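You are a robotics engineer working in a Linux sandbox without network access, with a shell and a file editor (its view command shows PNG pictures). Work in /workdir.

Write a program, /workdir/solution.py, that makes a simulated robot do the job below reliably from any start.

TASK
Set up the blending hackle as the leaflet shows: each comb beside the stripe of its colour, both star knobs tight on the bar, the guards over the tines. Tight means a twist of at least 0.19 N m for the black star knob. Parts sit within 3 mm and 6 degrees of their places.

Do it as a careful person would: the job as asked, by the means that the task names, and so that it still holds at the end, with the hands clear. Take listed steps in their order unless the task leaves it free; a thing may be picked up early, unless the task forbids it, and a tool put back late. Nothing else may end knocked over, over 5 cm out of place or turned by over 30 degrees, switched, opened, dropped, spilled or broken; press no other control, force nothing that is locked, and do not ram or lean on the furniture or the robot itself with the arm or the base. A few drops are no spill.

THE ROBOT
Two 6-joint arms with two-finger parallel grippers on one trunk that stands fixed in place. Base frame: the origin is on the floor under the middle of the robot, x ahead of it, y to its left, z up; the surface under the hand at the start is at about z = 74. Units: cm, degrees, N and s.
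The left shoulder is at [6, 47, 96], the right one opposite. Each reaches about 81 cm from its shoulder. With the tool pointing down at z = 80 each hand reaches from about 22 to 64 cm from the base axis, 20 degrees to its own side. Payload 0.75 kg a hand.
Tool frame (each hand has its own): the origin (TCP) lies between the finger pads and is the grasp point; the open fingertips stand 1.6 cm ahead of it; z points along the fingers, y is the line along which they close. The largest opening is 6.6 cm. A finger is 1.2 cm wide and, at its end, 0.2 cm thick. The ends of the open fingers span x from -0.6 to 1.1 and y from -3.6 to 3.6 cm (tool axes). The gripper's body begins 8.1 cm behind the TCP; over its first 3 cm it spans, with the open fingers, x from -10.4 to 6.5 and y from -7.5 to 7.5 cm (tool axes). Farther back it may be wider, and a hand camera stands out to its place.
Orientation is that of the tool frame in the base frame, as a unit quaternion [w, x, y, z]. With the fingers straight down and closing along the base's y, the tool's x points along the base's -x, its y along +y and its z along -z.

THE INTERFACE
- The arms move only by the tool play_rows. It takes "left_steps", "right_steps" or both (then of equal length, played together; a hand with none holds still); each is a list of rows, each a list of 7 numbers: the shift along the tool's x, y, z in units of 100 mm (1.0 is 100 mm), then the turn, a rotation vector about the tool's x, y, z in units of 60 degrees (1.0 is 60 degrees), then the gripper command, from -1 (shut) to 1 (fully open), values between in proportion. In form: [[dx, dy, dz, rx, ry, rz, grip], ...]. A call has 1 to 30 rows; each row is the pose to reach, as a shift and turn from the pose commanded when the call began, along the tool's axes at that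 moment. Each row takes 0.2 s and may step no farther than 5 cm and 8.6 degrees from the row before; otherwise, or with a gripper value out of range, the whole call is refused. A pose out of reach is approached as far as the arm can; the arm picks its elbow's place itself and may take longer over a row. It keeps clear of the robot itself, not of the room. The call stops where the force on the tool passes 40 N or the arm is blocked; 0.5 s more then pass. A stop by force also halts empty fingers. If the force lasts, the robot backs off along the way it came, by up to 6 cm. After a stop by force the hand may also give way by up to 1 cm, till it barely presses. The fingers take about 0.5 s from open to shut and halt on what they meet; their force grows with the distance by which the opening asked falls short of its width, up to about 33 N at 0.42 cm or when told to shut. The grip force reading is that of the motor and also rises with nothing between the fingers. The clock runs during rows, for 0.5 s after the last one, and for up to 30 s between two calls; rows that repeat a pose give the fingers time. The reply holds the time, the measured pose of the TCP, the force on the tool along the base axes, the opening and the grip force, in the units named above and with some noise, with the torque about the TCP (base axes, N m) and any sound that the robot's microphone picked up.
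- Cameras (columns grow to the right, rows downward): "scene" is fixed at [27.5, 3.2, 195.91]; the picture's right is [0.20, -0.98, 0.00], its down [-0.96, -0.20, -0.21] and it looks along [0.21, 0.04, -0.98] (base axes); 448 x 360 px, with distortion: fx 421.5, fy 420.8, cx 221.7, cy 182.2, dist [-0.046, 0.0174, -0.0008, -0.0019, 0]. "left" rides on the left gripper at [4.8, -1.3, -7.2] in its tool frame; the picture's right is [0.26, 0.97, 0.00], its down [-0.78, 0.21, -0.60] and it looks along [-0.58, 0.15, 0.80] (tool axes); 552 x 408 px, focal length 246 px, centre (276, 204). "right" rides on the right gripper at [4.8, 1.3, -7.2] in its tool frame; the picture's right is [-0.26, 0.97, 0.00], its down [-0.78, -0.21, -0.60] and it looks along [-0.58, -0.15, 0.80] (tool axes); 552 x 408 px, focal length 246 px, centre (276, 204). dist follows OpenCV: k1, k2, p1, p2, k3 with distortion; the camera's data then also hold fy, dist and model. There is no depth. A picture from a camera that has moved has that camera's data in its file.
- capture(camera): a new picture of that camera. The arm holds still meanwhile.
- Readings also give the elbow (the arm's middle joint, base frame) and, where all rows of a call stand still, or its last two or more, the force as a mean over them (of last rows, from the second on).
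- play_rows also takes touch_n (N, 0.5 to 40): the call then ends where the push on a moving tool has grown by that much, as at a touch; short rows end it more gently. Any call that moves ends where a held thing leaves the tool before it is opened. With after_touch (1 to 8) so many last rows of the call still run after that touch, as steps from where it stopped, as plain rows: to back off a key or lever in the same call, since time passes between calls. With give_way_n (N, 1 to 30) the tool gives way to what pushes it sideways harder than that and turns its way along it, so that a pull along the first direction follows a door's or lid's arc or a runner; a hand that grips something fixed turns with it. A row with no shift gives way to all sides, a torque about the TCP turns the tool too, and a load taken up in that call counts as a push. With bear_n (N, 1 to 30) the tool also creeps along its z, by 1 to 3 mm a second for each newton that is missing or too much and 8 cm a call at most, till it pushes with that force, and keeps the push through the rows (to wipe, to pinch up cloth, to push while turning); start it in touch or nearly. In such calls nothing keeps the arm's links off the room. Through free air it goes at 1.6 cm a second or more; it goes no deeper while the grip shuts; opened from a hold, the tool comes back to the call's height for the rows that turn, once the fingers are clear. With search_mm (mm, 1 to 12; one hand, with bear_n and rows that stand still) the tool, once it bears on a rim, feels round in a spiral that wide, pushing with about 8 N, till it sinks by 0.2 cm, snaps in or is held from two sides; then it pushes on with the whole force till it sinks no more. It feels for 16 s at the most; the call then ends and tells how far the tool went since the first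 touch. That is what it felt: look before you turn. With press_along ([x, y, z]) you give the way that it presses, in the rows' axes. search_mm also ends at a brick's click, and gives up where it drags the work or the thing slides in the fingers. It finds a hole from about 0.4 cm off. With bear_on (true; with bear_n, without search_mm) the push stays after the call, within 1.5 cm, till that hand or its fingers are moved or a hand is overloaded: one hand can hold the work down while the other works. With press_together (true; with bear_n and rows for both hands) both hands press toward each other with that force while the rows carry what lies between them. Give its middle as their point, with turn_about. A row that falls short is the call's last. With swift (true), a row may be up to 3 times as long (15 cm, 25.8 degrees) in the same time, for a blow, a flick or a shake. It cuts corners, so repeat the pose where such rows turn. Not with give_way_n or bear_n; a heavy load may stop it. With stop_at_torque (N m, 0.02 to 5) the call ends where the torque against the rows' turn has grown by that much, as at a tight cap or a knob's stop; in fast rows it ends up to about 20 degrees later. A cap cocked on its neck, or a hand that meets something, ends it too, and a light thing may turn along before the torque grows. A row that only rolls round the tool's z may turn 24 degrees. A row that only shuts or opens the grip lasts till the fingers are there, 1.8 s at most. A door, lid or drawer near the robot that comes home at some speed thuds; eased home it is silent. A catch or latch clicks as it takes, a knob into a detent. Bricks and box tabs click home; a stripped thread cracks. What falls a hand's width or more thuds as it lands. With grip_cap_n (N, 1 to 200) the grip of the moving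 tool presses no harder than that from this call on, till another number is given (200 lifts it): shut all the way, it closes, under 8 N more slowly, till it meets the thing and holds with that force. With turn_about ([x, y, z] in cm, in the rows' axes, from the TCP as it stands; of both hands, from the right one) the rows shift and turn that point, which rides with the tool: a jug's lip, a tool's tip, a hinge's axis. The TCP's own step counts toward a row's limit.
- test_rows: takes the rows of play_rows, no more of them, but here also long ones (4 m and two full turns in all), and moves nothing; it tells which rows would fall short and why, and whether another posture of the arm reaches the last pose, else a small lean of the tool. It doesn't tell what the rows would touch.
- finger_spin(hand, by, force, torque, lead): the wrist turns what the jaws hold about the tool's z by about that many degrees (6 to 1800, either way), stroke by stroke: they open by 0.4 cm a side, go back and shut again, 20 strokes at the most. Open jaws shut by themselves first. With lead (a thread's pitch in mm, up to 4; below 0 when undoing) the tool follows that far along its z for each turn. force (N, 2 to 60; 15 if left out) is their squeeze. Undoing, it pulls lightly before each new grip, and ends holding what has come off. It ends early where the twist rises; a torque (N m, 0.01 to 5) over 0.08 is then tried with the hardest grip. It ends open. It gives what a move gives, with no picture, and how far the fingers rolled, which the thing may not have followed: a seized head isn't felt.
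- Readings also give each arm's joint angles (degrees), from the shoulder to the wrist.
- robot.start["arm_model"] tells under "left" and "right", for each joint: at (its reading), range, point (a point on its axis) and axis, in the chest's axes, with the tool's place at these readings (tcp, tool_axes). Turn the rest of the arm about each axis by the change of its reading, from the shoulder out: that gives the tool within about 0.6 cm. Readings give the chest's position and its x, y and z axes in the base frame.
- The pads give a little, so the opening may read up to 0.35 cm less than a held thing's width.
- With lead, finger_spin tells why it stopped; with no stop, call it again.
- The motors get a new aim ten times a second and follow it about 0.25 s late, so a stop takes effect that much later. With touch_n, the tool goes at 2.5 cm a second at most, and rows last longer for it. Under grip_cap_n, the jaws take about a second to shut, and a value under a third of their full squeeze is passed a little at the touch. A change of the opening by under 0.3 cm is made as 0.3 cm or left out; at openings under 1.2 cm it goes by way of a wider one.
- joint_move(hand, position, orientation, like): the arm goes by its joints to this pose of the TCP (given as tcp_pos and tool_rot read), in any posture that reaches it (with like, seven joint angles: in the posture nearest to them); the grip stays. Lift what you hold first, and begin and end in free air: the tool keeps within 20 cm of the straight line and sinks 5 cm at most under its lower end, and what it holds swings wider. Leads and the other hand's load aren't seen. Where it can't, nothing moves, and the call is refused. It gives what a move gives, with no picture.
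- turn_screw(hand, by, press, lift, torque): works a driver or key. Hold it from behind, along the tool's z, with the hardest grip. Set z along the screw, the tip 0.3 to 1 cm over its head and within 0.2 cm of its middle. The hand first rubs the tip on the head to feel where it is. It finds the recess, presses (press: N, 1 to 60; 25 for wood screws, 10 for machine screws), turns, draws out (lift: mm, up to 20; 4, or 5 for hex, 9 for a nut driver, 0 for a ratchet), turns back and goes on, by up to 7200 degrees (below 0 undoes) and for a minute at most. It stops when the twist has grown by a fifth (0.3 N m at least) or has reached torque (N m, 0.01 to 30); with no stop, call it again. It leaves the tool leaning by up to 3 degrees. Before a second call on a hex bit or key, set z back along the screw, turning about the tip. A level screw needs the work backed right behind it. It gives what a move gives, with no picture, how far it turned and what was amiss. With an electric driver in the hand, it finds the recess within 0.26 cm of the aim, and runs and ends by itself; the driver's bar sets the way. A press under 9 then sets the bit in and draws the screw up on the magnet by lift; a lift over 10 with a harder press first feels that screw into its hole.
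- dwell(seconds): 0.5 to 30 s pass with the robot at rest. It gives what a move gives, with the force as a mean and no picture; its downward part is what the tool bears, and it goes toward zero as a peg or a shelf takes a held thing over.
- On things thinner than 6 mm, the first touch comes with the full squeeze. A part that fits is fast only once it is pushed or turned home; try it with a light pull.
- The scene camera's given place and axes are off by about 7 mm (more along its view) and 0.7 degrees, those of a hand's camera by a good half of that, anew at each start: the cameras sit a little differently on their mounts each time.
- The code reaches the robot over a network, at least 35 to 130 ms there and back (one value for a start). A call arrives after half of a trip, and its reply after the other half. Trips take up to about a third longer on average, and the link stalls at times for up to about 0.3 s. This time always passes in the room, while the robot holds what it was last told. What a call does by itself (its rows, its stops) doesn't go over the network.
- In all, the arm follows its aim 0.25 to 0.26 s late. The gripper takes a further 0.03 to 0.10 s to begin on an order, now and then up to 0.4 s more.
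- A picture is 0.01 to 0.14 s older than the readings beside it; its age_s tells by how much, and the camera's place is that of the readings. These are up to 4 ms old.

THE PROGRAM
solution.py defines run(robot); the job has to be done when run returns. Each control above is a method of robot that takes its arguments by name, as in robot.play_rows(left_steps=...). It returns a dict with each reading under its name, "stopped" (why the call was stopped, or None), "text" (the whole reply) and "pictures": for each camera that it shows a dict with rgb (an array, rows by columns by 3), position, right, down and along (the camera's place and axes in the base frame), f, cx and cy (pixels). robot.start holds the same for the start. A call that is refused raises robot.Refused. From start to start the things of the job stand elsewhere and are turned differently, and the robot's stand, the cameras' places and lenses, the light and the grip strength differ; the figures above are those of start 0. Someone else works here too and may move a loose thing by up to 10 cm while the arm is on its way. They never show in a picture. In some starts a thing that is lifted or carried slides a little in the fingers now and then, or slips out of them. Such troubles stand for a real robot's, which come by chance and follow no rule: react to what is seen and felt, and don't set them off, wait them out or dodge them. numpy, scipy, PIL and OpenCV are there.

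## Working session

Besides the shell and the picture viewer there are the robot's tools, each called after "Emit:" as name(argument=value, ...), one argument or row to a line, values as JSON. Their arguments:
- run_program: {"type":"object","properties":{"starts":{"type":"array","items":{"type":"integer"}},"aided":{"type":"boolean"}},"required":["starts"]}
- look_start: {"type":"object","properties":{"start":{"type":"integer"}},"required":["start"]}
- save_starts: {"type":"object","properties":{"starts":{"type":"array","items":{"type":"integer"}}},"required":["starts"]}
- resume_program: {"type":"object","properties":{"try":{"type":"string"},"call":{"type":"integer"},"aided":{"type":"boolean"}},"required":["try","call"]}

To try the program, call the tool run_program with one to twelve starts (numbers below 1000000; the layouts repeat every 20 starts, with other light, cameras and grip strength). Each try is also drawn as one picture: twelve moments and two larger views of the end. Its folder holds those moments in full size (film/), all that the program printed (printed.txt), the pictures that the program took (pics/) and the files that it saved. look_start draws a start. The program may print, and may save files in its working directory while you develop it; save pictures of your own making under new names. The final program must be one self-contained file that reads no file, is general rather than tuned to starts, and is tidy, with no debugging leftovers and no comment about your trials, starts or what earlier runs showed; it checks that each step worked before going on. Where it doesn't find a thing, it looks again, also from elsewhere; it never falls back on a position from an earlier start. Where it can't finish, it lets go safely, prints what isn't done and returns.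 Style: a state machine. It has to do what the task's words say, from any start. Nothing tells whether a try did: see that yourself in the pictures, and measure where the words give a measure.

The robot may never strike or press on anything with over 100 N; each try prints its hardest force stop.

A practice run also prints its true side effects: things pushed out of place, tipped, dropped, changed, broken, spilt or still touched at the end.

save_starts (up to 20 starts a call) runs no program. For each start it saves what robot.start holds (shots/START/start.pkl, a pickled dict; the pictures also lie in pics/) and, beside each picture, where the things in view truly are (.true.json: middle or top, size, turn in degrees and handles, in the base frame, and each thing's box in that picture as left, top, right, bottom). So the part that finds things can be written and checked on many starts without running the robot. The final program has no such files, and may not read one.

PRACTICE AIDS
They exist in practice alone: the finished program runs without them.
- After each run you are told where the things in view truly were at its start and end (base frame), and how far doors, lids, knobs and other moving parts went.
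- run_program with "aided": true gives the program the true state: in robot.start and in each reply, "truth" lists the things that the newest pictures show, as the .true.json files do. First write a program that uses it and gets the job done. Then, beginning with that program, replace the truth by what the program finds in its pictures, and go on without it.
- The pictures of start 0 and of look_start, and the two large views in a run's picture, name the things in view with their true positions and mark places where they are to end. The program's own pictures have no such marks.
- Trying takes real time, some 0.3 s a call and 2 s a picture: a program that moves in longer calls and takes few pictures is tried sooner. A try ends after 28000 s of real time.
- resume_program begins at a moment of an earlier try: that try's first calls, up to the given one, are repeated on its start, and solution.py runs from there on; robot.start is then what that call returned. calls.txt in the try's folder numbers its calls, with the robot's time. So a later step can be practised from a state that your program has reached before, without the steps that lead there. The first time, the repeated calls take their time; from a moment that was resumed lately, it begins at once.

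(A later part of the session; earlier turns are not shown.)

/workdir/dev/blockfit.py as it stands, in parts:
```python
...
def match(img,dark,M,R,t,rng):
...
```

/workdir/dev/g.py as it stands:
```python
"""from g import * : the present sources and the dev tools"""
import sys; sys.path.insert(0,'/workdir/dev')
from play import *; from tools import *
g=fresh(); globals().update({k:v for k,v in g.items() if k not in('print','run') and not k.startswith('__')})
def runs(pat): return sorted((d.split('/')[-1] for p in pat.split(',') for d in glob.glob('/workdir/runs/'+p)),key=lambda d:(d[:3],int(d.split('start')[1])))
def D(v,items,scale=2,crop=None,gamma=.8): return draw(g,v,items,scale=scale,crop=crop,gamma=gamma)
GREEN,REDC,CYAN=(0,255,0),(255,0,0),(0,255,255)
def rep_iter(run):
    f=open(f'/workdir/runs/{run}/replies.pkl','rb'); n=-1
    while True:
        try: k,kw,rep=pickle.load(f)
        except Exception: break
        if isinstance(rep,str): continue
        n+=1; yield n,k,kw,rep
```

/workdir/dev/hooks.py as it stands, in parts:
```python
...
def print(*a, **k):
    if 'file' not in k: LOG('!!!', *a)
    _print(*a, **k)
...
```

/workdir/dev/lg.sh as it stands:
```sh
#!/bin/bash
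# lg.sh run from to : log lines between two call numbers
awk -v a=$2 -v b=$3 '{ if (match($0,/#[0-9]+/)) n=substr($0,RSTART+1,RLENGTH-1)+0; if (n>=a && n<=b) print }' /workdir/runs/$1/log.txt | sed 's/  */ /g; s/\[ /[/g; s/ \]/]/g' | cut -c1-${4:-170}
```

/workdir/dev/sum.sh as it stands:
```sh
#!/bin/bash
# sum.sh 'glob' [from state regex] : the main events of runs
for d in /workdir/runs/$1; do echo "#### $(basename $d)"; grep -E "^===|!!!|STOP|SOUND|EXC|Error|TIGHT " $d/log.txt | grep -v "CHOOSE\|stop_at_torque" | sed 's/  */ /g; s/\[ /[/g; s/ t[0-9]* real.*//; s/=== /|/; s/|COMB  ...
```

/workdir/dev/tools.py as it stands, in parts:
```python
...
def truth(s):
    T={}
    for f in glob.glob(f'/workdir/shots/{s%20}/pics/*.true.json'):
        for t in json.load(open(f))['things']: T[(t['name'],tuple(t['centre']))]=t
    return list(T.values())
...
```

```bash
cd /workdir && dev/sum.sh '024_*' 70; for s in 6 7 10; do grep -A12 -i "went\|moving part" runs/024_start$s/*.txt | head -0; ls runs/024_start$s; done | head -20
```

```text
#### 024_start0
|STAGE #16 |STAGE #29 t43 t63 t79 t101 t115 c115 c142 c163 c187  lower log failed AttributeError("type object 'L' has no attribute 'attempt'") !!! comb: the blue comb is not seen in the fingers |RECOVER #196 |SURVEY #201 c225 c245 c272 c297 c321 !!! comb: the red comb does not go into its place |RECOVER #388 |SURVEY #390 c415 !!! comb: the red comb is not where it was |RECOVER #417 |SURVEY #417 !!! choose: no red comb is to be seen |RECOVER #442 
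#### 024_start10
|STAGE #16 !!! stage: the knob lies otherwise than it seemed |STAGE #19 |STAGE #32 t46 t64 t82 t102 t116 c116 c169 c193 c217 c236 c260 c303 c324 |BAR #344 |BAR #357 |KNOB #387 |TIGHTEN #404  tighten #557l share 0.90 n 101 TIGHT [0.03 0.05 0.01 0.02 0.05 0.18 0.38] |KNOB #563 |TIGHTEN #601  tighten #767r share 0.74 n 79 TIGHT [0.04 0.02 0.05 0.02 0.24 0.04 0.29 0.03 0.39] |GUARD #774 |GUARD #804 |INSPECT #826 |FINISH #836 !!! The hackle is set up. 
#### 024_start11
|STAGE #16 |STAGE #30 !!! stage: something is in the left hand's way |RECOVER #32 |SURVEY #32 |STAGE #59 !!! stage: something is in the left hand's way |RECOVER #61 |SURVEY #61 t88 t104 t124 c124 c149 c170 c201 c225 c247 c271 c292 |BAR #319 |BAR #333 |STAGE #363 !!! stage: the knob is not where it was |RECOVER #366 |SURVEY #366 |STAGE #392 !!! stage: the knob is not where it was |RECOVER #394 
#### 024_start13
|STAGE #16 |STAGE #30 t44 t64 #77 STOP play_rows {} clock: 150.3 #81 STOP play_rows {} clock: 156.6 t87 #98 STOP play_rows {} clock: 183.8 #103 STOP play_rows {} clock: 191.4 t111 #122 STOP play_rows {} clock: 221.5 #127 STOP play_rows {} clock: 229.2 t135 #146 STOP play_rows {} clock: 259.1 #150 STOP play_rows {} clock: 265.8 t159 #170 STOP play_rows {} clock: 297.4 #174 STOP play_rows {} clock: 304.1 #179 STOP play_rows {} clock: 311.0 !!! tow: the left arm was stopped: stopped in row 1 (left hand): the arm was blocked; the commanded pose is no |RECOVER #179 |SURVEY #180 t203 #215 STOP play_rows {} clock: 379.9 #220 STOP play_rows {} clock: 387.6 t228 #239 STOP play_rows {} clock: 417.3 #244 STOP play_rows {} clock: 424.8 t251 #262 STOP play_rows {} clock: 452.6 #267 STOP play_rows {} clock: 460.3 t274 #285 STOP play_rows {} clock: 488.3 #290 STOP play_rows {} clock: 495.9 t297 #308 STOP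 play_rows {} clock: 523.1 #313 STOP play_rows {} clock: 530.8 t320 t335 #346 STOP play_rows {} clock: 587.7 #350 STOP play_rows {} clock: 594.2 #354 STOP play_rows {} clock: 600.7 t359 #369 STOP play_rows {} clock: 623.3 #373 STOP play_rows {} clock: 629.9 #377 STOP play_rows {} clock: 636.3 t382 c382 c407 c433 !!! comb: the blue comb is not seen in the fingers |RECOVER #444 |SURVEY #449 c470 !!! comb: the blue comb does not sit in its place |RECOVER #507 |SURVEY #507 c528 !!! comb: the blue comb is not seen in the fingers |RECOVER #551 
#### 024_start2
|STAGE #16 |STAGE #29 t43 t63 #78 STOP play_rows {} clock: 153.4 t83 t99 t114 t127 t139 t152 t166 t180 c180 c208 c234 c255 c292 c316 c349 c372 |BAR #391 |BAR #405 |KNOB #442 |TIGHTEN #464  tighten #713l share 0.95 n 99 TIGHT [0.02 0.02 0.01 0.01 0.11 0. 0.07 0.06 0.15 0.02 0.1 0.06 0.12 0.09 0.12  !!! tighten: the knob does not get tight |RECOVER #718 |SURVEY #718 |TIGHTEN #739  tighten #915l share 0.90 n 94 TIGHT [0.09 0.11 0.09 0.06 0.08 0.1 0.09 0.09 0.06 0.15 0.05 0.1 0.18 0.13 0.26 |KNOB #921 |TIGHTEN #937  tighten #1178r share 0.72 n 79 TIGHT [0.11 0.06 0.08 0.06 0.08 0.02 0.07 0.1 0.21 0.21 0.06 0.08 0.08 0.09 0. 
#### 024_start3
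|STAGE #16 |STAGE #30 t44 t60 #73 STOP play_rows {} clock: 152.4 t78 t92 c92 !!! comb: the fingers can't get at the blue comb |RECOVER #93 |SURVEY #93 c116 !!! comb: the fingers can't get at the blue comb |RECOVER #117 |SURVEY #117 c140 !!! comb: the fingers can't get at the blue comb |RECOVER #141 |SURVEY #141 c164 !!! comb: the fingers can't get at the blue comb |RECOVER #165 
#### 024_start4
|STAGE #16 |STAGE #30 t44 t58 t78 t97 c97 c129 c152 c173 c193 c212 c236 c256 |BAR #275 |BAR #288 |KNOB #315 |TIGHTEN #333  tighten #489l share 0.86 n 88 TIGHT [0.04 0. 0.01 0.06 0.01 0.16 0.29 0.02 0.34] |KNOB #495 !!! knob: the knob lies otherwise than it seemed |STAGE #498 !!! stage: there is no room for the knob |RECOVER #505 |SURVEY #507 |STAGE #528 |STAGE #541 !!! stage: the knob lies otherwise than it seemed |KNOB #543 |TIGHTEN #581  tighten #851r share 0.57 n 62 TIGHT [0.05 0.09 0.02 0.07 0.06 0.09 0.06 0.03 0.29 0.06 0.24 0.03 0.2 0.02 0.0 !!! tighten: the knob does not get tight |RECOVER #858 
#### 024_start6
|STAGE #16 !!! stage: the fingers did not get the knob |RECOVER #22 |SURVEY #23 |STAGE #48 |STAGE #60 t74 t91 t113 c113 c139 c165 c190 c214 c234 c279 c303 |BAR #347 |BAR #360 |KNOB #402 |TIGHTEN #420  tighten #613l share 0.93 n 97 TIGHT [0.01 0.06 0. 0.05 0.07 0.17 0.11 0.05 0.05 0.03 0.08 0.04 0.04 0.03 0.06 !!! tighten: something is in the left hand's way |RECOVER #618 |SURVEY #618 !!! survey: something is in the left hand's way |RECOVER #619 |SURVEY #619 |TIGHTEN #639  tighten #671l share 0.90 n 94 TIGHT [0.06 0.05 0.03 0.1 0.08 0.36] |KNOB #677 |TIGHTEN #698  tighten #899r share 0.71 n 67 TIGHT [0.03 0.07 0.06 0.08 0.22 0.18 0.13 0.11 0.15 0.01 0.07 0.25 0.1 0.28 0.1 |GUARD #906 |GUARD #926 |INSPECT #947 |FINISH #959 !!! The hackle is set up. 
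#### 024_start7
|STAGE #16 !!! stage: the knob is not where it was |RECOVER #19 |SURVEY #19 |STAGE #44 |STAGE #57 t71 t85 t101 t121 t139 c139 c164 c185 c217 c242 c270 c294 c324 |BAR #348 !!! bar: there is no room for the bar |RECOVER #356 |SURVEY #361 |BAR #382 |BAR #396 #438 STOP play_rows {'bear_n': 8, 'search_mm': 4, 'press_along': [0.388834072898501, 0.0050883835214076125, 0. |KNOB #445 |TIGHTEN #463  tighten #611l share 0.96 n 102 TIGHT [0.02 0.02 0. 0.02 0.08 0.32] |KNOB #617 |TIGHTEN #654  tighten #925r share 0.73 n 83 TIGHT [0.02 0.03 0.09 0. 0.04 0.07 0.02 0.08 0.08 0.23 0.08 0.1 0.19 0.12 0.1 0 !!! tighten: the knob does not get tight |RECOVER #930 |SURVEY #930 |TIGHTEN #949  tighten #975r share 0.65 n 75 TIGHT [0.09 0.2 0.11 0.32] |GUARD #982 |GUARD #1004 |INSPECT #1036 |FINISH #1047 !!! The hackle is set up. 
calls.txt
film
film.png
log.txt
pics
printed.txt
replies.pkl
solution.py
states.pkl
views.pkl
calls.txt
film
film.png
log.txt
pics
printed.txt
replies.pkl
solution.py
states.pkl
views.pkl
```

```bash
cd /workdir && cat > tmp/c.py <<'E'
import sys; sys.path.insert(0,'dev')
from g import *
import collections,re
C=collections.Counter()
for run in runs('024_*'):
    for n,k,kw,rep in rep_iter(run):
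        if rep.get('stopped'): C[re.sub(r'[0-9.]+','N',rep['stopped'])]+=1
for k,v in C.items(): print(v,k)
E
python tmp/c.py; dev/lg.sh 024_start6 560 620 190 | grep -v "see_block\|grip" | head -60
```

```text
2 stopped in row N (left hand): the held thing left the tool; the commanded pose is now the measured one
68 stopped in row N (left hand): the torque grew by the amount asked; the commanded pose is now the measured one
50 stopped in row N (right hand): the torque grew by the amount asked; the commanded pose is now the measured one
1 stopped in row N (right hand): the held thing left the tool; the commanded pose is now the measured one
1 stopped in row N (left hand): it sank and bears again, or is held from two sides; the commanded pose is now the measured one
27 stopped in row N (left hand): the arm was blocked; the commanded pose is now the measured one
 #561 t932 l rows 31 tip [36.83 12.1 80.02] miss [-0.01 -0.01 0.08] lean 12 w 2.46 F [-6.7, 6.6, 1.3] push [-1.26 1.51 1.42] twist 0.17
 #563 t936 l rows 13 tip [36.82 12.15 79.99] miss [-0.01 0.05 0.05] lean 12 w 3.46 F [5.7, -5.4, -3.9] 
 fit_seated #564l KNOB 0.92 95 z 0.07
#566 STOP play_rows {'stop_at_torque': 0.32999999999999996} clock: 944.9
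 #566 t945 l rows 31 tip [36.87 12.21 79.99] miss [0.05 0.07 0.07] lean 12 w 2.48 F [4.6, -2.5, 4.6] push [0. 0. 0.] twist 0.11
 #568 t949 l rows 9 tip [36.82 12.33 79.7] miss [0. 0.18 -0.22] lean 12 w 3.38 F [4.8, -5.0, -4.6] 
 fit_seated #569l KNOB 0.94 98 z 0.07
#571 STOP play_rows {'stop_at_torque': 0.32999999999999996} clock: 953.9
 #571 t954 l rows 31 tip [36.81 12.39 79.67] miss [-0.01 0.25 -0.26] lean 12 w 2.48 F [2.8, -1.8, 2.4] push [-0. 0. 0.] twist 0.05
 #573 t957 l rows 5 tip [36.73 12.18 79.71] miss [-0.09 0.05 -0.21] lean 12 w 3.46 F [5.8, -6.3, -4.4] 
 fit_seated #574l KNOB 0.92 96 z 0.05
#576 STOP play_rows {'stop_at_torque': 0.32999999999999996} clock: 961.0
 #576 t961 l rows 31 tip [36.79 12.27 79.71] miss [-0.05 0.15 -0.2] lean 12 w 2.48 F [1.8, -2.7, 1.7] push [0. -0. -0.] twist 0.05
 #578 t964 l rows 5 tip [36.83 12.2 79.62] miss [-0.01 0.08 -0.29] lean 12 w 3.46 F [5.6, -4.3, -5.0] 
 fit_seated #579l KNOB 0.92 96 z 0.03
#581 STOP play_rows {'stop_at_torque': 0.32999999999999996} clock: 968.4
 #581 t968 l rows 31 tip [36.77 12.39 79.63] miss [-0.01 0.26 -0.25] lean 12 w 2.48 F [-0.9, 0.5, -0.7] push [0. -0. 0.] twist 0.03
 #583 t971 l rows 5 tip [36.8 12.28 79.64] miss [0.02 0.14 -0.25] lean 12 w 3.38 F [6.2, -5.4, -3.9] 
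 fit_seated #584l KNOB 0.89 93 z 0.06
#586 STOP play_rows {'stop_at_torque': 0.32999999999999996} clock: 976.0
 #586 t976 l rows 31 tip [36.75 12.4 79.63] miss [-0.05 0.25 -0.27] lean 12 w 2.48 F [-1.3, 1.6, 0.3] push [-0. -0. -0.] twist 0.08
 #588 t979 l rows 5 tip [36.77 12.24 79.59] miss [-0.02 0.08 -0.32] lean 12 w 3.46 F [6.9, -7.2, -4.5] 
 fit_seated #589l KNOB 0.92 96 z 0.07
 #590 t980 l rows 2 tip [36.8 12.18 79.76] miss [-0.03 0.02 -0.15] lean 12 w 3.46 F [5.7, -6.7, -4.5] 
#592 STOP play_rows {'stop_at_torque': 0.32999999999999996} clock: 984.7
 #592 t985 l rows 31 tip [36.77 12.35 79.79] miss [-0.06 0.19 -0.12] lean 12 w 2.48 F [-2.9, 2.4, -0.8] push [-0. 0. -0.] twist 0.04
 #594 t988 l rows 5 tip [36.89 12.26 79.64] miss [0.06 0.1 -0.28] lean 12 w 3.46 F [4.9, -5.9, -5.6] 
 fit_seated #595l KNOB 0.92 96 z 0.06
 #596 t989 l rows 2 tip [36.76 12.16 79.72] miss [-0.06 0.02 -0.19] lean 12 w 3.46 F [4.3, -4.1, -6.0] 
#598 STOP play_rows {'stop_at_torque': 0.32999999999999996} clock: 997.7
 #598 t998 l rows 31 tip [36.96 12.5 79.77] miss [0.15 0.36 -0.14] lean 12 w 2.48 F [-1.8, 1.3, 0.2] push [0. -0. -0.] twist 0.04
 #600 t1002 l rows 10 tip [36.72 12.23 79.57] miss [-0.1 0.09 -0.34] lean 12 w 3.46 F [6.6, -8.4, -4.7] 
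 fit_seated #601l KNOB 0.91 95 z 0.05
 #602 t1003 l rows 2 tip [36.76 12.15 79.76] miss [-0.01 0. -0.14] lean 12 w 3.46 F [7.0, -7.0, -3.9] 
#604 STOP play_rows {'stop_at_torque': 0.32999999999999996} clock: 1007.4
 #604 t1007 l rows 31 tip [36.75 12.32 79.82] miss [-0.02 0.17 -0.09] lean 12 w 2.48 F [0.4, 0.2, -0.1] push [0. -0. -0.] twist 0.03
 #606 t1010 l rows 6 tip [36.75 12.24 79.57] miss [-0.02 0.1 -0.34] lean 12 w 3.38 F [3.6, -3.9, -5.0] 
 fit_seated #607l KNOB 0.90 94 z 0.06
 #608 t1012 l rows 2 tip [36.72 12.24 79.68] miss [-0.06 0.09 -0.22] lean 12 w 3.38 F [0.9, -0.2, -5.5] 
#610 STOP play_rows {'stop_at_torque': 0.32999999999999996} clock: 1017.6
 #610 t1018 l rows 31 tip [36.72 12.23 79.73] miss [-0.07 0.08 -0.18] lean 12 w 2.48 F [0.5, -0.7, 1.0] push [0. -0. -0.] twist 0.06
 #612 t1021 l rows 6 tip [36.74 12.26 79.65] miss [-0.04 0.1 -0.26] lean 12 w 3.38 F [5.4, -5.4, -5.8] 
 fit_seated #613l KNOB 0.93 97 z 0.08
 #614 t1022 l rows 2 tip [36.69 12.31 79.72] miss [-0.01 0.16 -0.22] lean 12 w 3.38 F [1.0, -1.0, -6.7] 
#616 STOP play_rows {'stop_at_torque': 0.32999999999999996} clock: 1032.9
 #616 t1033 l rows 31 tip [38.01 13.46 79.94] miss [1.32 1.32 0.01] lean 11 w 0.0 F [-4.6, 4.4, -0.3] push [0. -0. -0.] twist 0.02
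 tighten #613l share 0.93 n 97 TIGHT [0.01 0.06 0. 0.05 0.07 0.17 0.11 0.05 0.05 0.03 0.08 0.04 0.04 0.03 0.06 0.02]
!!! tighten: something is in the left hand's way
=== RECOVER #618 t1037 real 1176
=== SURVEY #618 t1037 real 1176
!!! survey: something is in the left hand's way
=== RECOVER #619 t1041 real 1179
=== SURVEY #619 t1041 real 1179
 #620 t1042 l rows 5 tip [25.82 37.78 103.71] miss [-0.15 0.08 -0.02] lean 10 w 6.6 F [4.0, -3.5, 3.9] 
 #620 t1042 r rows 5 tip [25.94 -37.94 103.83] miss [-0.04 -0.25 0.1] lean 10 w 6.6 F [4.1, 3.5, 3.6] 
```

```bash
cd /workdir && cat > tmp/c.py <<'E'
import sys; sys.path.insert(0,'dev')
from g import *
for s in range(20):
    T=truth(s); o=[]
    for key in ('block','clamp','knob','comb','guard'):
        P=np.array([t['centre'] for t in T if key in t['name'] and 'tray' not in t['name']])
        if len(P): o.append('%s(%d) x %.0f-%.0f y %.0f..%.0f'%(key,len(P),P[:,0].min(),P[:,0].max(),P[:,1].min(),P[:,1].max()))
    print(s,' | '.join(o))
E
python tmp/c.py
```

```text
0 block(1) x 55-55 y -0..-0 | clamp(1) x 54-54 y -22..-22 | knob(2) x 38-43 y -40..-37 | comb(8) x 40-68 y 27..39 | guard(2) x 52-53 y -33..-28
1 block(1) x 45-45 y 1..1 | clamp(1) x 44-44 y -24..-24 | knob(2) x 34-38 y -41..-39 | comb(8) x 30-56 y 25..41 | guard(2) x 42-43 y -36..-30
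2 block(1) x 54-54 y 3..3 | clamp(1) x 57-57 y -27..-27 | knob(2) x 40-58 y -44..-40 | comb(8) x 50-67 y 19..39 | guard(2) x 54-63 y -38..-32
3 block(1) x 52-52 y 1..1 | clamp(1) x 51-51 y -25..-25 | knob(2) x 36-52 y -42..-41 | comb(8) x 34-55 y 26..42 | guard(2) x 51-51 y -36..-31
4 block(1) x 52-52 y 6..6 | clamp(1) x 53-53 y -23..-23 | knob(2) x 34-46 y -48..-43 | comb(8) x 32-60 y 24..43 | guard(2) x 44-49 y -36..-31
5 block(1) x 54-54 y -3..-3 | clamp(1) x 48-48 y -28..-28 | knob(2) x 35-44 y -43..-41 | comb(8) x 37-62 y 24..42 | guard(2) x 48-48 y -39..-34
6 block(1) x 47-47 y -3..-3 | clamp(1) x 51-51 y -26..-26 | knob(2) x 38-42 y -45..-43 | comb(8) x 29-55 y 24..43 | guard(2) x 44-45 y -38..-32
7 block(1) x 51-51 y 7..7 | clamp(1) x 49-49 y -13..-13 | knob(2) x 34-42 y -41..-40 | comb(8) x 36-62 y 26..44 | guard(2) x 48-48 y -38..-32
8 block(1) x 54-54 y -6..-6 | clamp(1) x 53-53 y -21..-21 | knob(2) x 42-51 y -44..-44 | comb(8) x 38-68 y 19..33 | guard(2) x 56-57 y -36..-31
9 block(1) x 42-42 y 4..4 | clamp(1) x 40-40 y -25..-25 | knob(2) x 33-42 y -44..-43 | comb(8) x 29-57 y 25..45 | guard(2) x 46-46 y -38..-33
10 block(1) x 57-57 y -5..-5 | clamp(1) x 55-55 y -24..-24 | knob(1) x 60-60 y -44..-44 | comb(8) x 39-66 y 22..41 | guard(2) x 54-54 y -36..-30
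11 block(1) x 42-42 y -5..-5 | clamp(1) x 42-42 y -26..-26 | knob(2) x 34-47 y -46..-42 | comb(8) x 32-51 y 26..45 | guard(2) x 39-39 y -38..-32
12 block(1) x 48-48 y -4..-4 | clamp(1) x 41-41 y -19..-19 | knob(2) x 30-35 y -45..-43 | comb(8) x 32-57 y 23..39 | guard(2) x 44-48 y -42..-31
13 block(1) x 48-48 y -14..-14 | clamp(1) x 45-45 y -24..-24 | knob(1) x 43-43 y -50..-50 | comb(8) x 40-64 y 19..38 | guard(2) x 48-49 y -38..-33
14 block(1) x 45-45 y -9..-9 | clamp(1) x 45-45 y -31..-31 | knob(2) x 34-53 y -50..-48 | comb(8) x 32-49 y 15..34 | guard(2) x 46-47 y -43..-39
15 block(1) x 42-42 y -12..-12 | clamp(1) x 40-40 y -29..-29 | knob(2) x 32-47 y -48..-47 | comb(8) x 33-57 y 20..40 | guard(2) x 45-51 y -40..-36
16 block(1) x 48-48 y 3..3 | clamp(1) x 46-46 y -22..-22 | knob(2) x 33-50 y -43..-40 | comb(8) x 34-61 y 24..40 | guard(2) x 48-49 y -33..-28
17 block(1) x 53-53 y -11..-11 | clamp(1) x 58-58 y -35..-35 | knob(2) x 37-54 y -55..-51 | comb(8) x 48-68 y 18..34 | guard(2) x 49-54 y -47..-42
18 block(1) x 51-51 y 4..4 | clamp(1) x 53-53 y -24..-24 | knob(2) x 39-58 y -44..-37 | comb(8) x 42-67 y 21..40 | guard(2) x 53-57 y -36..-30
19 block(1) x 47-47 y -6..-6 | clamp(1) x 57-57 y -26..-26 | knob(2) x 47-59 y -45..-44 | comb(8) x 34-63 y 22..40 | guard(2) x 51-51 y -37..-31
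```

```bash
cd /workdir && dev/lg.sh 024_start0 321 390 170 | grep -v "see_block\|grip" | cut -c1-120 | head -90; grep -h "see_held" -B1 runs/02[234]_*/log.txt | grep -B1 "comb moved" | grep -o " w [0-9.]*" | sort | uniq -c
```

```text
 seated #321l share 0.78 n 50 CONFIRM red comb True denials 0 views 1 [-0.03 -0.02 0.01 -0.06 0.1 0.13]
=== CHOOSE #321 t535 real 550
=== COMB #321 t535 real 550
 #322 t540 l rows 16 tip [63.03 34.44 85.47] miss [-0.05 0.11 -0.08] lean 6 w 4.0 F [-5.3, 0.6, 2.3] 
 sight #323l share 0.96 n 53 red comb [62.86 33.86 81.05] yaw 84 tilt 1 off [-0.03 0.16 -0.02 0.71 0.66 0.7]
 #325 t543 l rows 6 tip [62.82 33.91 80.99] miss [-0.03 0.05 -0.06] lean 7 w 1.6 F [-2.2, 1.0, 2.0] 
 #327 t545 l rows 5 tip [62.94 33.78 84.] miss [0.11 -0.11 0.05] lean 7 w 0.18 F [-0.1, -0.6, -6.1] 
 see_held #328l share 0.96 n 68 red comb moved [0.01 -0.02 -0.02 -0.2 0.08 0.02]
 #329 t551 l rows 22 tip [36.65 7.72 94.35] miss [0.14 0.01 -0.06] lean 6 w 0.18 F [8.9, -10.5, 0.7] 
 see_held #330l share 0.88 n 63 red comb moved [0.02 -0.04 -0.02 -0.32 0.12 0.55]
 aim #330l MISS [0.14 0.03 11.4]
 #331 t553 l rows 9 tip [36.42 7.86 85.06] miss [-0.06 0.15 -0.1] lean 6 w 0.18 F [-2.8, 3.6, 2.3] 
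 see_held #332l share 0.83 n 59 red comb moved [0.01 -0.01 -0.03 -0.21 -0.14 0.01]
 aim #332l MISS [-0.11 0.21 2.06]
 #333 t555 l rows 3 tip [36.49 7.54 84.6] miss [-0.02 -0.18 0.1] lean 6 w 0.18 F [-1.1, 0.6, 1.9] 
 see_held #334l share 0.83 n 59 red comb moved [0. -0.01 -0.02 -0.19 -0.11 -0.08]
 aim #334l MISS [-0.06 -0.18 1.58]
 #335 t556 l rows 2 tip [36.49 7.62 84.49] miss [-0.03 -0.06 -0.1] lean 6 w 0.18 F [-1.2, 1.7, 2.0] 
 #336 t557 l rows 1 tip [36.49 7.63 84.47] miss [-0.03 -0.05 -0.01] lean 6 w 0.18 F [1.4, -2.1, 1.6] 
 #337 t558 l rows 1 tip [36.48 7.65 84.45] miss [-0.05 -0.03 -0.01] lean 6 w 0.18 F [-0.1, 0.9, 0.8] 
 #338 t558 l rows 1 tip [36.48 7.66 84.44] miss [-0.06 -0.02 -0.01] lean 6 w 0.18 F [-1.3, 0.9, 0.8] 
 #339 t559 l rows 1 tip [36.65 7.81 84.4] miss [0.12 0.13 -0.03] lean 6 w 0.18 F [-1.5, 2.1, 1.8] 
 centre CENTRE 4 [0.17 0.17 1.39]
 #340 t560 l rows 3 tip [36.81 7.67 83.97] miss [0.16 -0.14 0.35] lean 6 w 0.18 F [0.4, 1.5, 8.5] push [-0.05 0.03 -2.95
 #341 t562 l rows 3 tip [36.61 7.74 84.67] miss [0.07 0.04 -0.24] lean 6 w 0.18 F [2.3, -2.9, -6.4] 
 see_held #342l share 0.85 n 60 red comb moved [0.01 -0.01 -0.02 -0.24 0.01 0.01]
 aim #342l MISS [0.12 0.08 1.74]
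 #343 t563 l rows 2 tip [36.49 7.61 84.87] miss [-0.02 -0.08 0.19] lean 6 w 0.18 F [3.4, -4.9, -4.2] 
 #344 t564 l rows 2 tip [36.45 7.64 84.9] miss [-0.06 -0.06 0.04] lean 6 w 0.18 F [0.4, -2.1, -5.4] 
 #345 t565 l rows 2 tip [36.56 7.69 84.92] miss [0.05 -0.01 0.03] lean 6 w 0.18 F [0.4, -3.1, -4.3] 
 #346 t566 l rows 1 tip [36.56 7.68 84.94] miss [0.03 -0.03 0.02] lean 6 w 0.18 F [1.6, -2.5, -3.4] 
 #347 t566 l rows 1 tip [36.58 7.68 84.96] miss [0.04 -0.03 0.02] lean 6 w 0.18 F [3.6, -4.6, -4.9] 
 centre CENTRE 4 [0.06 -0.05 2.02]
 #348 t568 l rows 5 tip [36.64 7.77 83.95] miss [0.06 0.1 0.41] lean 6 w 0.18 F [-3.0, 5.0, 4.8] push [3.29 -4.56 -7.3] 
 #349 t569 l rows 3 tip [36.52 7.82 84.73] miss [0.01 0.11 -0.11] lean 6 w 0.18 F [1.6, -0.7, -5.4] 
 see_held #350l share 0.78 n 56 red comb moved [0.01 -0.01 -0.06 -0.24 0.06 -0.23]
 aim #350l MISS [-0.02 0.15 1.73]
 #351 t570 l rows 2 tip [36.56 7.66 84.89] miss [0.03 -0.04 0.15] lean 6 w 0.18 F [4.4, -7.7, -4.5] 
 #352 t571 l rows 2 tip [36.55 7.67 84.91] miss [0.03 -0.04 0.03] lean 6 w 0.18 F [4.5, -5.3, -5.1] 
 #353 t572 l rows 1 tip [36.52 7.66 84.99] miss [0.01 -0.05 0.08] lean 6 w 0.18 F [5.4, -6.5, -4.0] 
 #354 t573 l rows 2 tip [36.49 7.69 85.02] miss [-0.02 -0.02 0.03] lean 6 w 0.18 F [8.3, -10.1, -2.2] 
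 centre CENTRE 4 [-0.02 -0.04 2.03]
 #355 t575 l rows 5 tip [36.6 7.69 83.98] miss [0.11 0. 0.38] lean 6 w 0.18 F [0.9, -0.6, 2.8] push [3.52 -4.8 -9.17] tw
 #356 t576 l rows 3 tip [36.45 7.85 84.88] miss [-0.06 0.15 -0.02] lean 6 w 0.18 F [1.9, -2.0, -5.5] 
 see_held #357l share 0.83 n 59 red comb moved [0. -0.01 -0.01 -0.18 -0.08 -0.22]
 aim #357l MISS [-0.08 0.2 1.91]
 #358 t578 l rows 3 tip [36.52 7.77 84.56] miss [0.01 0.06 0.09] lean 6 w 0.18 F [-4.8, 5.6, 1.2] 
 see_held #359l share 0.85 n 61 red comb moved [0.01 -0.01 -0.09 -0.25 0.08 -0.43]
 aim #359l MISS [0.01 0.08 1.44]
 #360 t578 l rows 1 tip [36.47 7.78 84.49] miss [-0.04 0.07 -0.07] lean 6 w 0.18 F [-4.2, 5.3, -0.1] 
 #361 t580 l rows 2 tip [36.45 7.77 84.49] miss [-0.07 0.07 -0.01] lean 6 w 0.18 F [-5.6, 6.3, 1.3] 
 #362 t580 l rows 2 tip [36.58 7.68 84.49] miss [0.07 -0.02 -0.01] lean 6 w 0.18 F [-1.1, 2.1, 2.9] 
 #363 t582 l rows 2 tip [36.5 7.6 84.48] miss [-0.03 -0.1 -0.01] lean 6 w 0.18 F [-2.7, 2.2, 1.6] 
 #364 t582 l rows 2 tip [36.51 7.65 84.46] miss [-0. -0.05 -0.01] lean 6 w 0.18 F [-1.9, 2.2, 0.3] 
 centre CENTRE 4 [-0. -0.06 1.34]
 #365 t584 l rows 3 tip [36.63 7.5 84.03] miss [0.12 -0.16 0.31] lean 6 w 0.18 F [-0.2, -0.2, 2.2] push [0.91 -1.07 -4.5
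 #366 t585 l rows 4 tip [36.71 7.56 83.89] miss [0.18 -0.13 0.97] lean 7 w 0.18 F [-4.2, 5.6, 13.2] push [2.1 -2.72 -8.2
 #367 t587 l rows 4 tip [36.57 7.66 85.2] miss [0.05 -0.03 0.18] lean 6 w 0.18 F [0.3, 0.5, -5.1] 
 see_held #368l share 0.83 n 60 red comb moved [0.01 -0. -0.02 -0.02 -0.23 -0.16]
 aim #368l MISS [0.04 -0.05 2.24]
 #369 t588 l rows 3 tip [36.47 7.82 84.46] miss [-0.05 0.1 0.] lean 6 w 0.18 F [-4.8, 6.8, -0.3] 
 see_held #370l share 0.83 n 60 red comb moved [0.01 -0.01 -0.07 -0.21 -0.03 -0.02]
 aim #370l MISS [-0.02 0.1 1.4]
 #371 t589 l rows 1 tip [36.47 7.81 84.45] miss [-0.01 0.07 -0.02] lean 6 w 0.18 F [-4.4, 5.7, 1.2] 
 #372 t590 l rows 1 tip [36.47 7.81 84.45] miss [-0.01 0.07 -0.] lean 6 w 0.18 F [-3.5, 5.3, 1.5] 
 #373 t591 l rows 1 tip [36.49 7.8 84.44] miss [0.01 0.05 -0.01] lean 6 w 0.18 F [-4.2, 5.1, 2.4] 
 #374 t592 l rows 1 tip [36.5 7.73 84.4] miss [0.02 -0.02 -0.04] lean 6 w 0.18 F [-6.7, 7.2, 0.9] 
 centre CENTRE 4 [0.02 0. 1.34]
 #375 t593 l rows 3 tip [36.61 7.53 83.94] miss [0.12 -0.21 0.29] lean 6 w 0.18 F [0.8, -0.1, 3.9] push [0.4 -0.27 -3.78
 #376 t594 l rows 4 tip [36.76 7.57 83.88] miss [0.27 -0.16 1.03] lean 7 w 0.18 F [-1.1, 1.2, 15.8] push [2.42 -3.17 -9.
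 #377 t596 l rows 4 tip [36.6 7.66 85.02] miss [0.11 -0.06 0.07] lean 7 w 0.18 F [1.2, -1.8, -5.5] 
 see_held #378l share 0.79 n 57 red comb moved [0.03 -0.01 -0.06 -0.09 -0.27 -0.01]
 aim #378l MISS [0.07 -0.02 2.01]
 #379 t597 l rows 3 tip [36.53 7.66 84.66] miss [0.01 0. 0.14] lean 6 w 0.18 F [-2.5, 3.0, 2.2] 
 see_held #380l share 0.81 n 58 red comb moved [0.02 -0.01 -0.07 -0.19 -0.37 -0.02]
 aim #380l MISS [0.05 -0.05 1.6]
 #381 t598 l rows 1 tip [36.44 7.7 84.55] miss [-0.05 -0. -0.1] lean 6 w 0.18 F [-4.1, 4.7, 0.6] 
 #382 t599 l rows 2 tip [36.44 7.69 84.52] miss [-0.05 -0. -0.03] lean 6 w 0.18 F [0.5, 1.1, 1.4] 
 #383 t600 l rows 2 tip [36.44 7.69 84.51] miss [-0.05 -0. -0.01] lean 6 w 0.18 F [-1.3, 1.5, 1.9] 
 #384 t601 l rows 2 tip [36.44 7.68 84.5] miss [-0.06 -0.01 -0.01] lean 6 w 0.18 F [-2.6, 4.1, 1.5] 
 #385 t602 l rows 2 tip [36.52 7.71 84.48] miss [0.02 0.02 -0.01] lean 6 w 0.18 F [-2.2, 3.5, 1.0] 
 centre CENTRE 4 [0.06 0.04 1.43]
 #386 t604 l rows 4 tip [36.69 7.56 84.] miss [0.17 -0.15 0.34] lean 6 w 0.18 F [-2.8, 5.5, 5.0] push [-0.9 1.04 -1.9] t
 #387 t605 l rows 4 tip [36.96 7.32 83.96] miss [0.47 -0.41 1.1] lean 8 w 0.18 F [0.0, 0.1, 14.9] push [0.52 -0.82 -9.98
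 #388 t607 l rows 4 tip [36.57 7.64 85.05] miss [0.08 -0.08 0.1] lean 7 w 0.18 F [0.5, -1.2, -5.4] 
 lower LOWER red comb attempt 5 [0.1 -0.12 2.]
!!! comb: the red comb does not go into its place
=== RECOVER #388 t607 real 622
 #390 t630 l rows 5 tip [36.79 7.31 89.62] miss [0.04 -0.15 0.5] lean 8 w 1.58 F [1.0, -1.4, -5.0] 
=== SURVEY #390 t630 real 661
     14  w 0.0
     25  w 0.12
    189  w 0.13
    205  w 0.14
     14  w 0.15
     72  w 0.16
     62  w 0.17
    160  w 0.18
     42  w 0.19
     98  w 0.2
```

```bash
cd /workdir && sed -n 1,80p dev/play.py
```

```text
"""replays a recorded run through the present dev build; gives its globals"""
import sys; sys.path.insert(0,'/workdir/dev')
import tools, glob, numpy as np, re, pickle
def fresh(log='/workdir/tmp/log.txt', pre=''):
    g={'LOGNAME':log}
    for f in sorted(glob.glob('/workdir/src/[0-9]*.py')): exec(compile(open(f).read(),f,'exec'),g)
    exec(pre,g); exec(compile(open('/workdir/dev/hooks.py').read(),'hooks','exec'),g); return g
def replay(run,upto=None,pre='',g=None):
    g=g or fresh(pre=pre)
    try: g['run'](tools.Replay(run,upto))
    except tools.EndOfReplay as e: print('end of replay',e)
    return g
def states(run):
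    f=open(f'/workdir/runs/{run}/states.pkl','rb'); out=[]
    while True:
        try: out.append(pickle.load(f))
        except EOFError: return out
def survey_views(g,run,k=0):
    """a job after the k-th survey of a run, and that survey's views (screens not yet added)"""
    S=states(run); i=[n for n,s in enumerate(S) if s[1]=='SURVEY'][k]; R=tools.replies(run)
    class Rb: start=R[0][2]; Refused=Exception
    j=g['Job'](Rb); after=S[i+1] if i+1<len(S) else None
    g['_restore'](j,after[2]); V=[]; n=0
    for name,kw,rep in R[1:]:
        if isinstance(rep,str): continue
        n+=1
        if n>after[0]: break
        if 'left_tcp_pos' in rep:
            for a in j.arms: a.read(rep)
        if n>S[i][0]:
            for c,p in rep.get('pictures',{}).items():
                a=getattr(j,c); v=g['_view'](a,p); v.n=n; V.append(v)
    j.loose=[]; return j,V

import functools, zlib
@functools.lru_cache(1)
def _replies(run): return [r for r in tools.replies(run) if not isinstance(r[2],str)]
def index(run):
    f=open(f'/workdir/runs/{run}/views.pkl','rb'); out=[]
    while True:
        try: out.append(pickle.load(f))
        except EOFError: return out
def moments(g,run,test):
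    """job, view and locals at each picture of a run for which test(n, callers) holds"""
    R=_replies(run); first=index(run)[0][0]; off=0 if first<5 else states(run)[0][0]
    for n,hand,chain,loc,z in index(run):
        if not test(n,chain): continue
        class Rb: start=R[0][2]; Refused=Exception
        j=g['Job'](Rb); parts=g['_restore'](j,pickle.loads(zlib.decompress(z))); a=getattr(j,hand)
        v=g['_view'](a,R[n-off][2]['pictures'][hand]); v.n=n; v.chain=chain
        yield j,v,{**loc,'part':parts.get(loc.get('part'))}
def job_at(g,run,n):
    """the job as it stood when the state at call n began"""
    R=tools.replies(run)[:1] if False else None
    f=open(f'/workdir/runs/{run}/replies.pkl','rb'); st=pickle.load(f)[2]
    class Rb: start=st; Refused=Exception
    j=g['Job'](Rb); f=open(f'/workdir/runs/{run}/states.pkl','rb')
    while True:
        s=pickle.load(f)
        if s[0]>=n: break
    g['_restore'](j,s[2]); return j
```

```bash
cd /workdir && grep -H "SOUND" runs/0[12][0-9]_*/log.txt | cut -c1-170 | head -40; grep -H "left the tool" runs/0[12][0-9]_*/calls.txt | cut -c1-200 | head; head -c 1500 runs/024_start6/printed.txt; head -5 runs/024_start6/calls.txt
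```

```text
runs/023_start11/log.txt:#325 SOUND ['heard: thud']
stage: the fingers did not get the knob
tighten: something is in the left hand's way
survey: something is in the left hand's way
The hackle is set up.
1 2.9 s play_rows
2 4.0 s play_rows
3 4.1 s capture
4 4.5 s capture
5 8.3 s play_rows
```

```bash
cd /workdir && cat > tmp/c.py <<'E'
import sys; sys.path.insert(0,'dev')
from g import *
import collections,re
for run in runs('02[0-4]_*'):
    try:
        for n,k,kw,rep in rep_iter(run):
            if rep.get('stopped') and 'left the tool' in rep['stopped']: print(run,n,'LEFT', 'torque' if 'stop_at_torque' in kw else '')
            L=[l for l in rep.get('text','').split('\n') if not re.match(r'(clock|left_|right_|chest|stopped)',l) and l.strip()]
            for l in L:
                if 'picture' not in l and 'camera' not in l and 'sank' not in l and 'since' not in l: print(run,n,l[:150])
    except Exception as e: print(run,e)
E
python tmp/c.py | cut -c1-150 | awk '{k=$3" "$4" "$5" "$6; c[k]++; if (c[k]<=14) print}' | head -60
```

```text
020_start0 1 left joints allow a turn about the tool's z of: [200.0, -140.0]
020_start0 1 right joints allow a turn about the tool's z of: [140.0, -200.0]
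020_start0 2 left joints allow a turn about the tool's z of: [200.0, -140.0]
020_start0 2 right joints allow a turn about the tool's z of: [140.0, -200.0]
020_start0 3 taken
020_start0 4 taken
020_start0 5 left joints allow a turn about the tool's z of: [70.0, -270.0]
020_start0 5 right joints allow a turn about the tool's z of: [270.0, -70.0]
020_start0 6 taken
020_start0 7 taken
020_start0 8 left joints allow a turn about the tool's z of: [100.0, -240.0]
020_start0 8 right joints allow a turn about the tool's z of: [240.0, -100.0]
020_start0 9 taken
020_start0 10 taken
020_start0 11 left joints allow a turn about the tool's z of: [120.0, -220.0]
020_start0 12 taken
020_start0 13 left joints allow a turn about the tool's z of: [100.0, -240.0]
020_start0 14 right joints allow a turn about the tool's z of: [220.0, -130.0]
020_start0 15 taken
020_start0 16 right joints allow a turn about the tool's z of: [240.0, -100.0]
020_start0 17 right joints allow a turn about the tool's z of: [140.0, -210.0]
020_start0 18 left joints allow a turn about the tool's z of: [240.0, -110.0]
020_start0 19 taken
020_start0 20 left joints allow a turn about the tool's z of: [240.0, -110.0]
020_start0 21 left joints allow a turn about the tool's z of: [240.0, -110.0]
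020_start0 22 left joints allow a turn about the tool's z of: [240.0, -110.0]
020_start0 23 left joints allow a turn about the tool's z of: [230.0, -110.0]
020_start0 24 left joints allow a turn about the tool's z of: [230.0, -110.0]
020_start0 25 left joints allow a turn about the tool's z of: [230.0, -110.0]
020_start0 26 left joints allow a turn about the tool's z of: [230.0, -110.0]
020_start0 36 taken
020_start0 38 taken
020_start0 48 taken
020_start0 50 taken
020_start0 66 taken
020_start0 68 right joints allow a turn about the tool's z of: [230.0, -110.0]
020_start0 70 right joints allow a turn about the tool's z of: [230.0, -110.0]
020_start0 71 right joints allow a turn about the tool's z of: [230.0, -110.0]
020_start0 72 right joints allow a turn about the tool's z of: [230.0, -110.0]
020_start0 73 right joints allow a turn about the tool's z of: [230.0, -110.0]
020_start0 74 right joints allow a turn about the tool's z of: [230.0, -110.0]
020_start0 75 right joints allow a turn about the tool's z of: [230.0, -110.0]
020_start4 45 stops so far: 1, the hardest at 40 N
020_start4 46 stops so far: 1, the hardest at 40 N
020_start4 47 stops so far: 1, the hardest at 40 N
020_start4 48 stops so far: 1, the hardest at 40 N
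020_start4 49 stops so far: 1, the hardest at 40 N
020_start4 51 stops so far: 1, the hardest at 40 N
020_start4 53 stops so far: 1, the hardest at 40 N
020_start4 54 stops so far: 1, the hardest at 40 N
020_start4 55 stops so far: 1, the hardest at 40 N
020_start4 56 stops so far: 1, the hardest at 40 N
020_start4 57 stops so far: 2, the hardest at 40 N
020_start4 58 stops so far: 2, the hardest at 40 N
020_start4 59 stops so far: 2, the hardest at 40 N
020_start4 60 stops so far: 2, the hardest at 40 N
020_start4 61 stops so far: 2, the hardest at 40 N
020_start4 63 stops so far: 2, the hardest at 40 N
020_start4 65 stops so far: 2, the hardest at 40 N
020_start4 66 stops so far: 2, the hardest at 40 NException ignored on flushing sys.stdout:
BrokenPipeError: [Errno 32] Broken pipe
```

```bash
cd /workdir && grep -c "" /dev/null; for d in runs/02[0-4]_*; do grep -H "SOUND\|did not get\|not seen\|lies otherwise\|not where" $d/log.txt | cut -c6-120; done | head -60; dev/lg.sh 023_start11 315 327 150 | grep -v see_block
```

```text
0
020_start7/log.txt:!!! tow: the fingers did not get the bar
021_start0/log.txt:!!! comb: the blue comb is not seen in the fingers
021_start1/log.txt:!!! comb: the blue comb is not where it was
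021_start5/log.txt:!!! comb: the block is not where it was
021_start5/log.txt:!!! comb: the block is not where it was
021_start5/log.txt:!!! comb: the block is not where it was
021_start9/log.txt:!!! comb: the red comb is not where it was
022_start0/log.txt:!!! comb: the red comb is not seen in the fingers
022_start5/log.txt:!!! comb: the blue comb is not seen in the fingers
022_start5/log.txt:!!! bar: the block is not where it was
022_start9/log.txt:!!! bar: the block is not where it was
023_start10/log.txt:!!! knob: the knob lies otherwise than it seemed
023_start11/log.txt:#325 SOUND ['heard: thud']
023_start13/log.txt:!!! knob: the knob lies otherwise than it seemed
024_start0/log.txt:!!! comb: the blue comb is not seen in the fingers
024_start0/log.txt:!!! comb: the red comb is not where it was
024_start10/log.txt:!!! stage: the knob lies otherwise than it seemed
024_start11/log.txt:!!! stage: the knob is not where it was
024_start11/log.txt:!!! stage: the knob is not where it was
024_start13/log.txt:!!! comb: the blue comb is not seen in the fingers
024_start13/log.txt:!!! comb: the blue comb is not seen in the fingers
024_start4/log.txt:!!! knob: the knob lies otherwise than it seemed
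024_start4/log.txt:!!! stage: the knob lies otherwise than it seemed
024_start6/log.txt:!!! stage: the fingers did not get the knob
024_start7/log.txt:!!! stage: the knob is not where it was
 aim #316l MISS [-0.01 0.01 0.58]
 #317 t513 l rows 4 tip [26.3 4.98 80.29] miss [0.01 0. 0.17] lean 12 w 2.46 F [-4.0, -1.4, 14.8] push [-0.23 0.6 0.19] twist 0.07
 aim #318l MISS [0.01 -0.01 0.57]
=== TIGHTEN #318 t513 real 508
 #319 t516 l rows 9 tip [26.34 5. 80.28] miss [-0.02 0.12 -0.17] lean 12 w 2.46 F [-5.5, 1.8, 7.4] push [-0.55 0.92 2.62] twist 0.07
 #320 t521 l rows 14 tip [26.83 5.27 80.] miss [0.48 0.39 -0.45] lean 12 w 3.52 F [-1.9, 1.2, 1.3] 
 fit_seated #321l KNOB 0.75 82 z 0.67
 #322 t523 l rows 3 tip [26.61 5.28 80.22] miss [0.25 0.41 -0.3] lean 12 w 3.48 F [-0.3, -1.0, -6.2] 
 #323 grip l 0.0 -> 2.66 32.9
 #324 t527 l rows 14 tip [26.54 5.05 80.59] miss [0.18 0.19 0.07] lean 12 w 2.66 F [-2.1, 3.6, 3.5] push [0.94 -3.56 -2.11] twist 0.06
#325 SOUND ['heard: thud']
 #325 t531 l rows 13 tip [26.67 5.09 80.55] miss [0.31 0.23 0.03] lean 12 w 3.37 F [-2.5, 6.2, 2.0] 
 fit_seated #326l KNOB 0.10 10 z 0.14
 tighten #326l share 0.10 n 10 TIGHT []
!!! tighten: the knob is not on its stud
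=== RECOVER #326 t531 real 529
=== SURVEY #326 t531 real 529
 #327 t536 l rows 16 tip [28.89 34.57 105.93] miss [-0.11 -0.43 -0.07] lean 10 w 3.37 F [4.0, -2.6, 1.7] 
```

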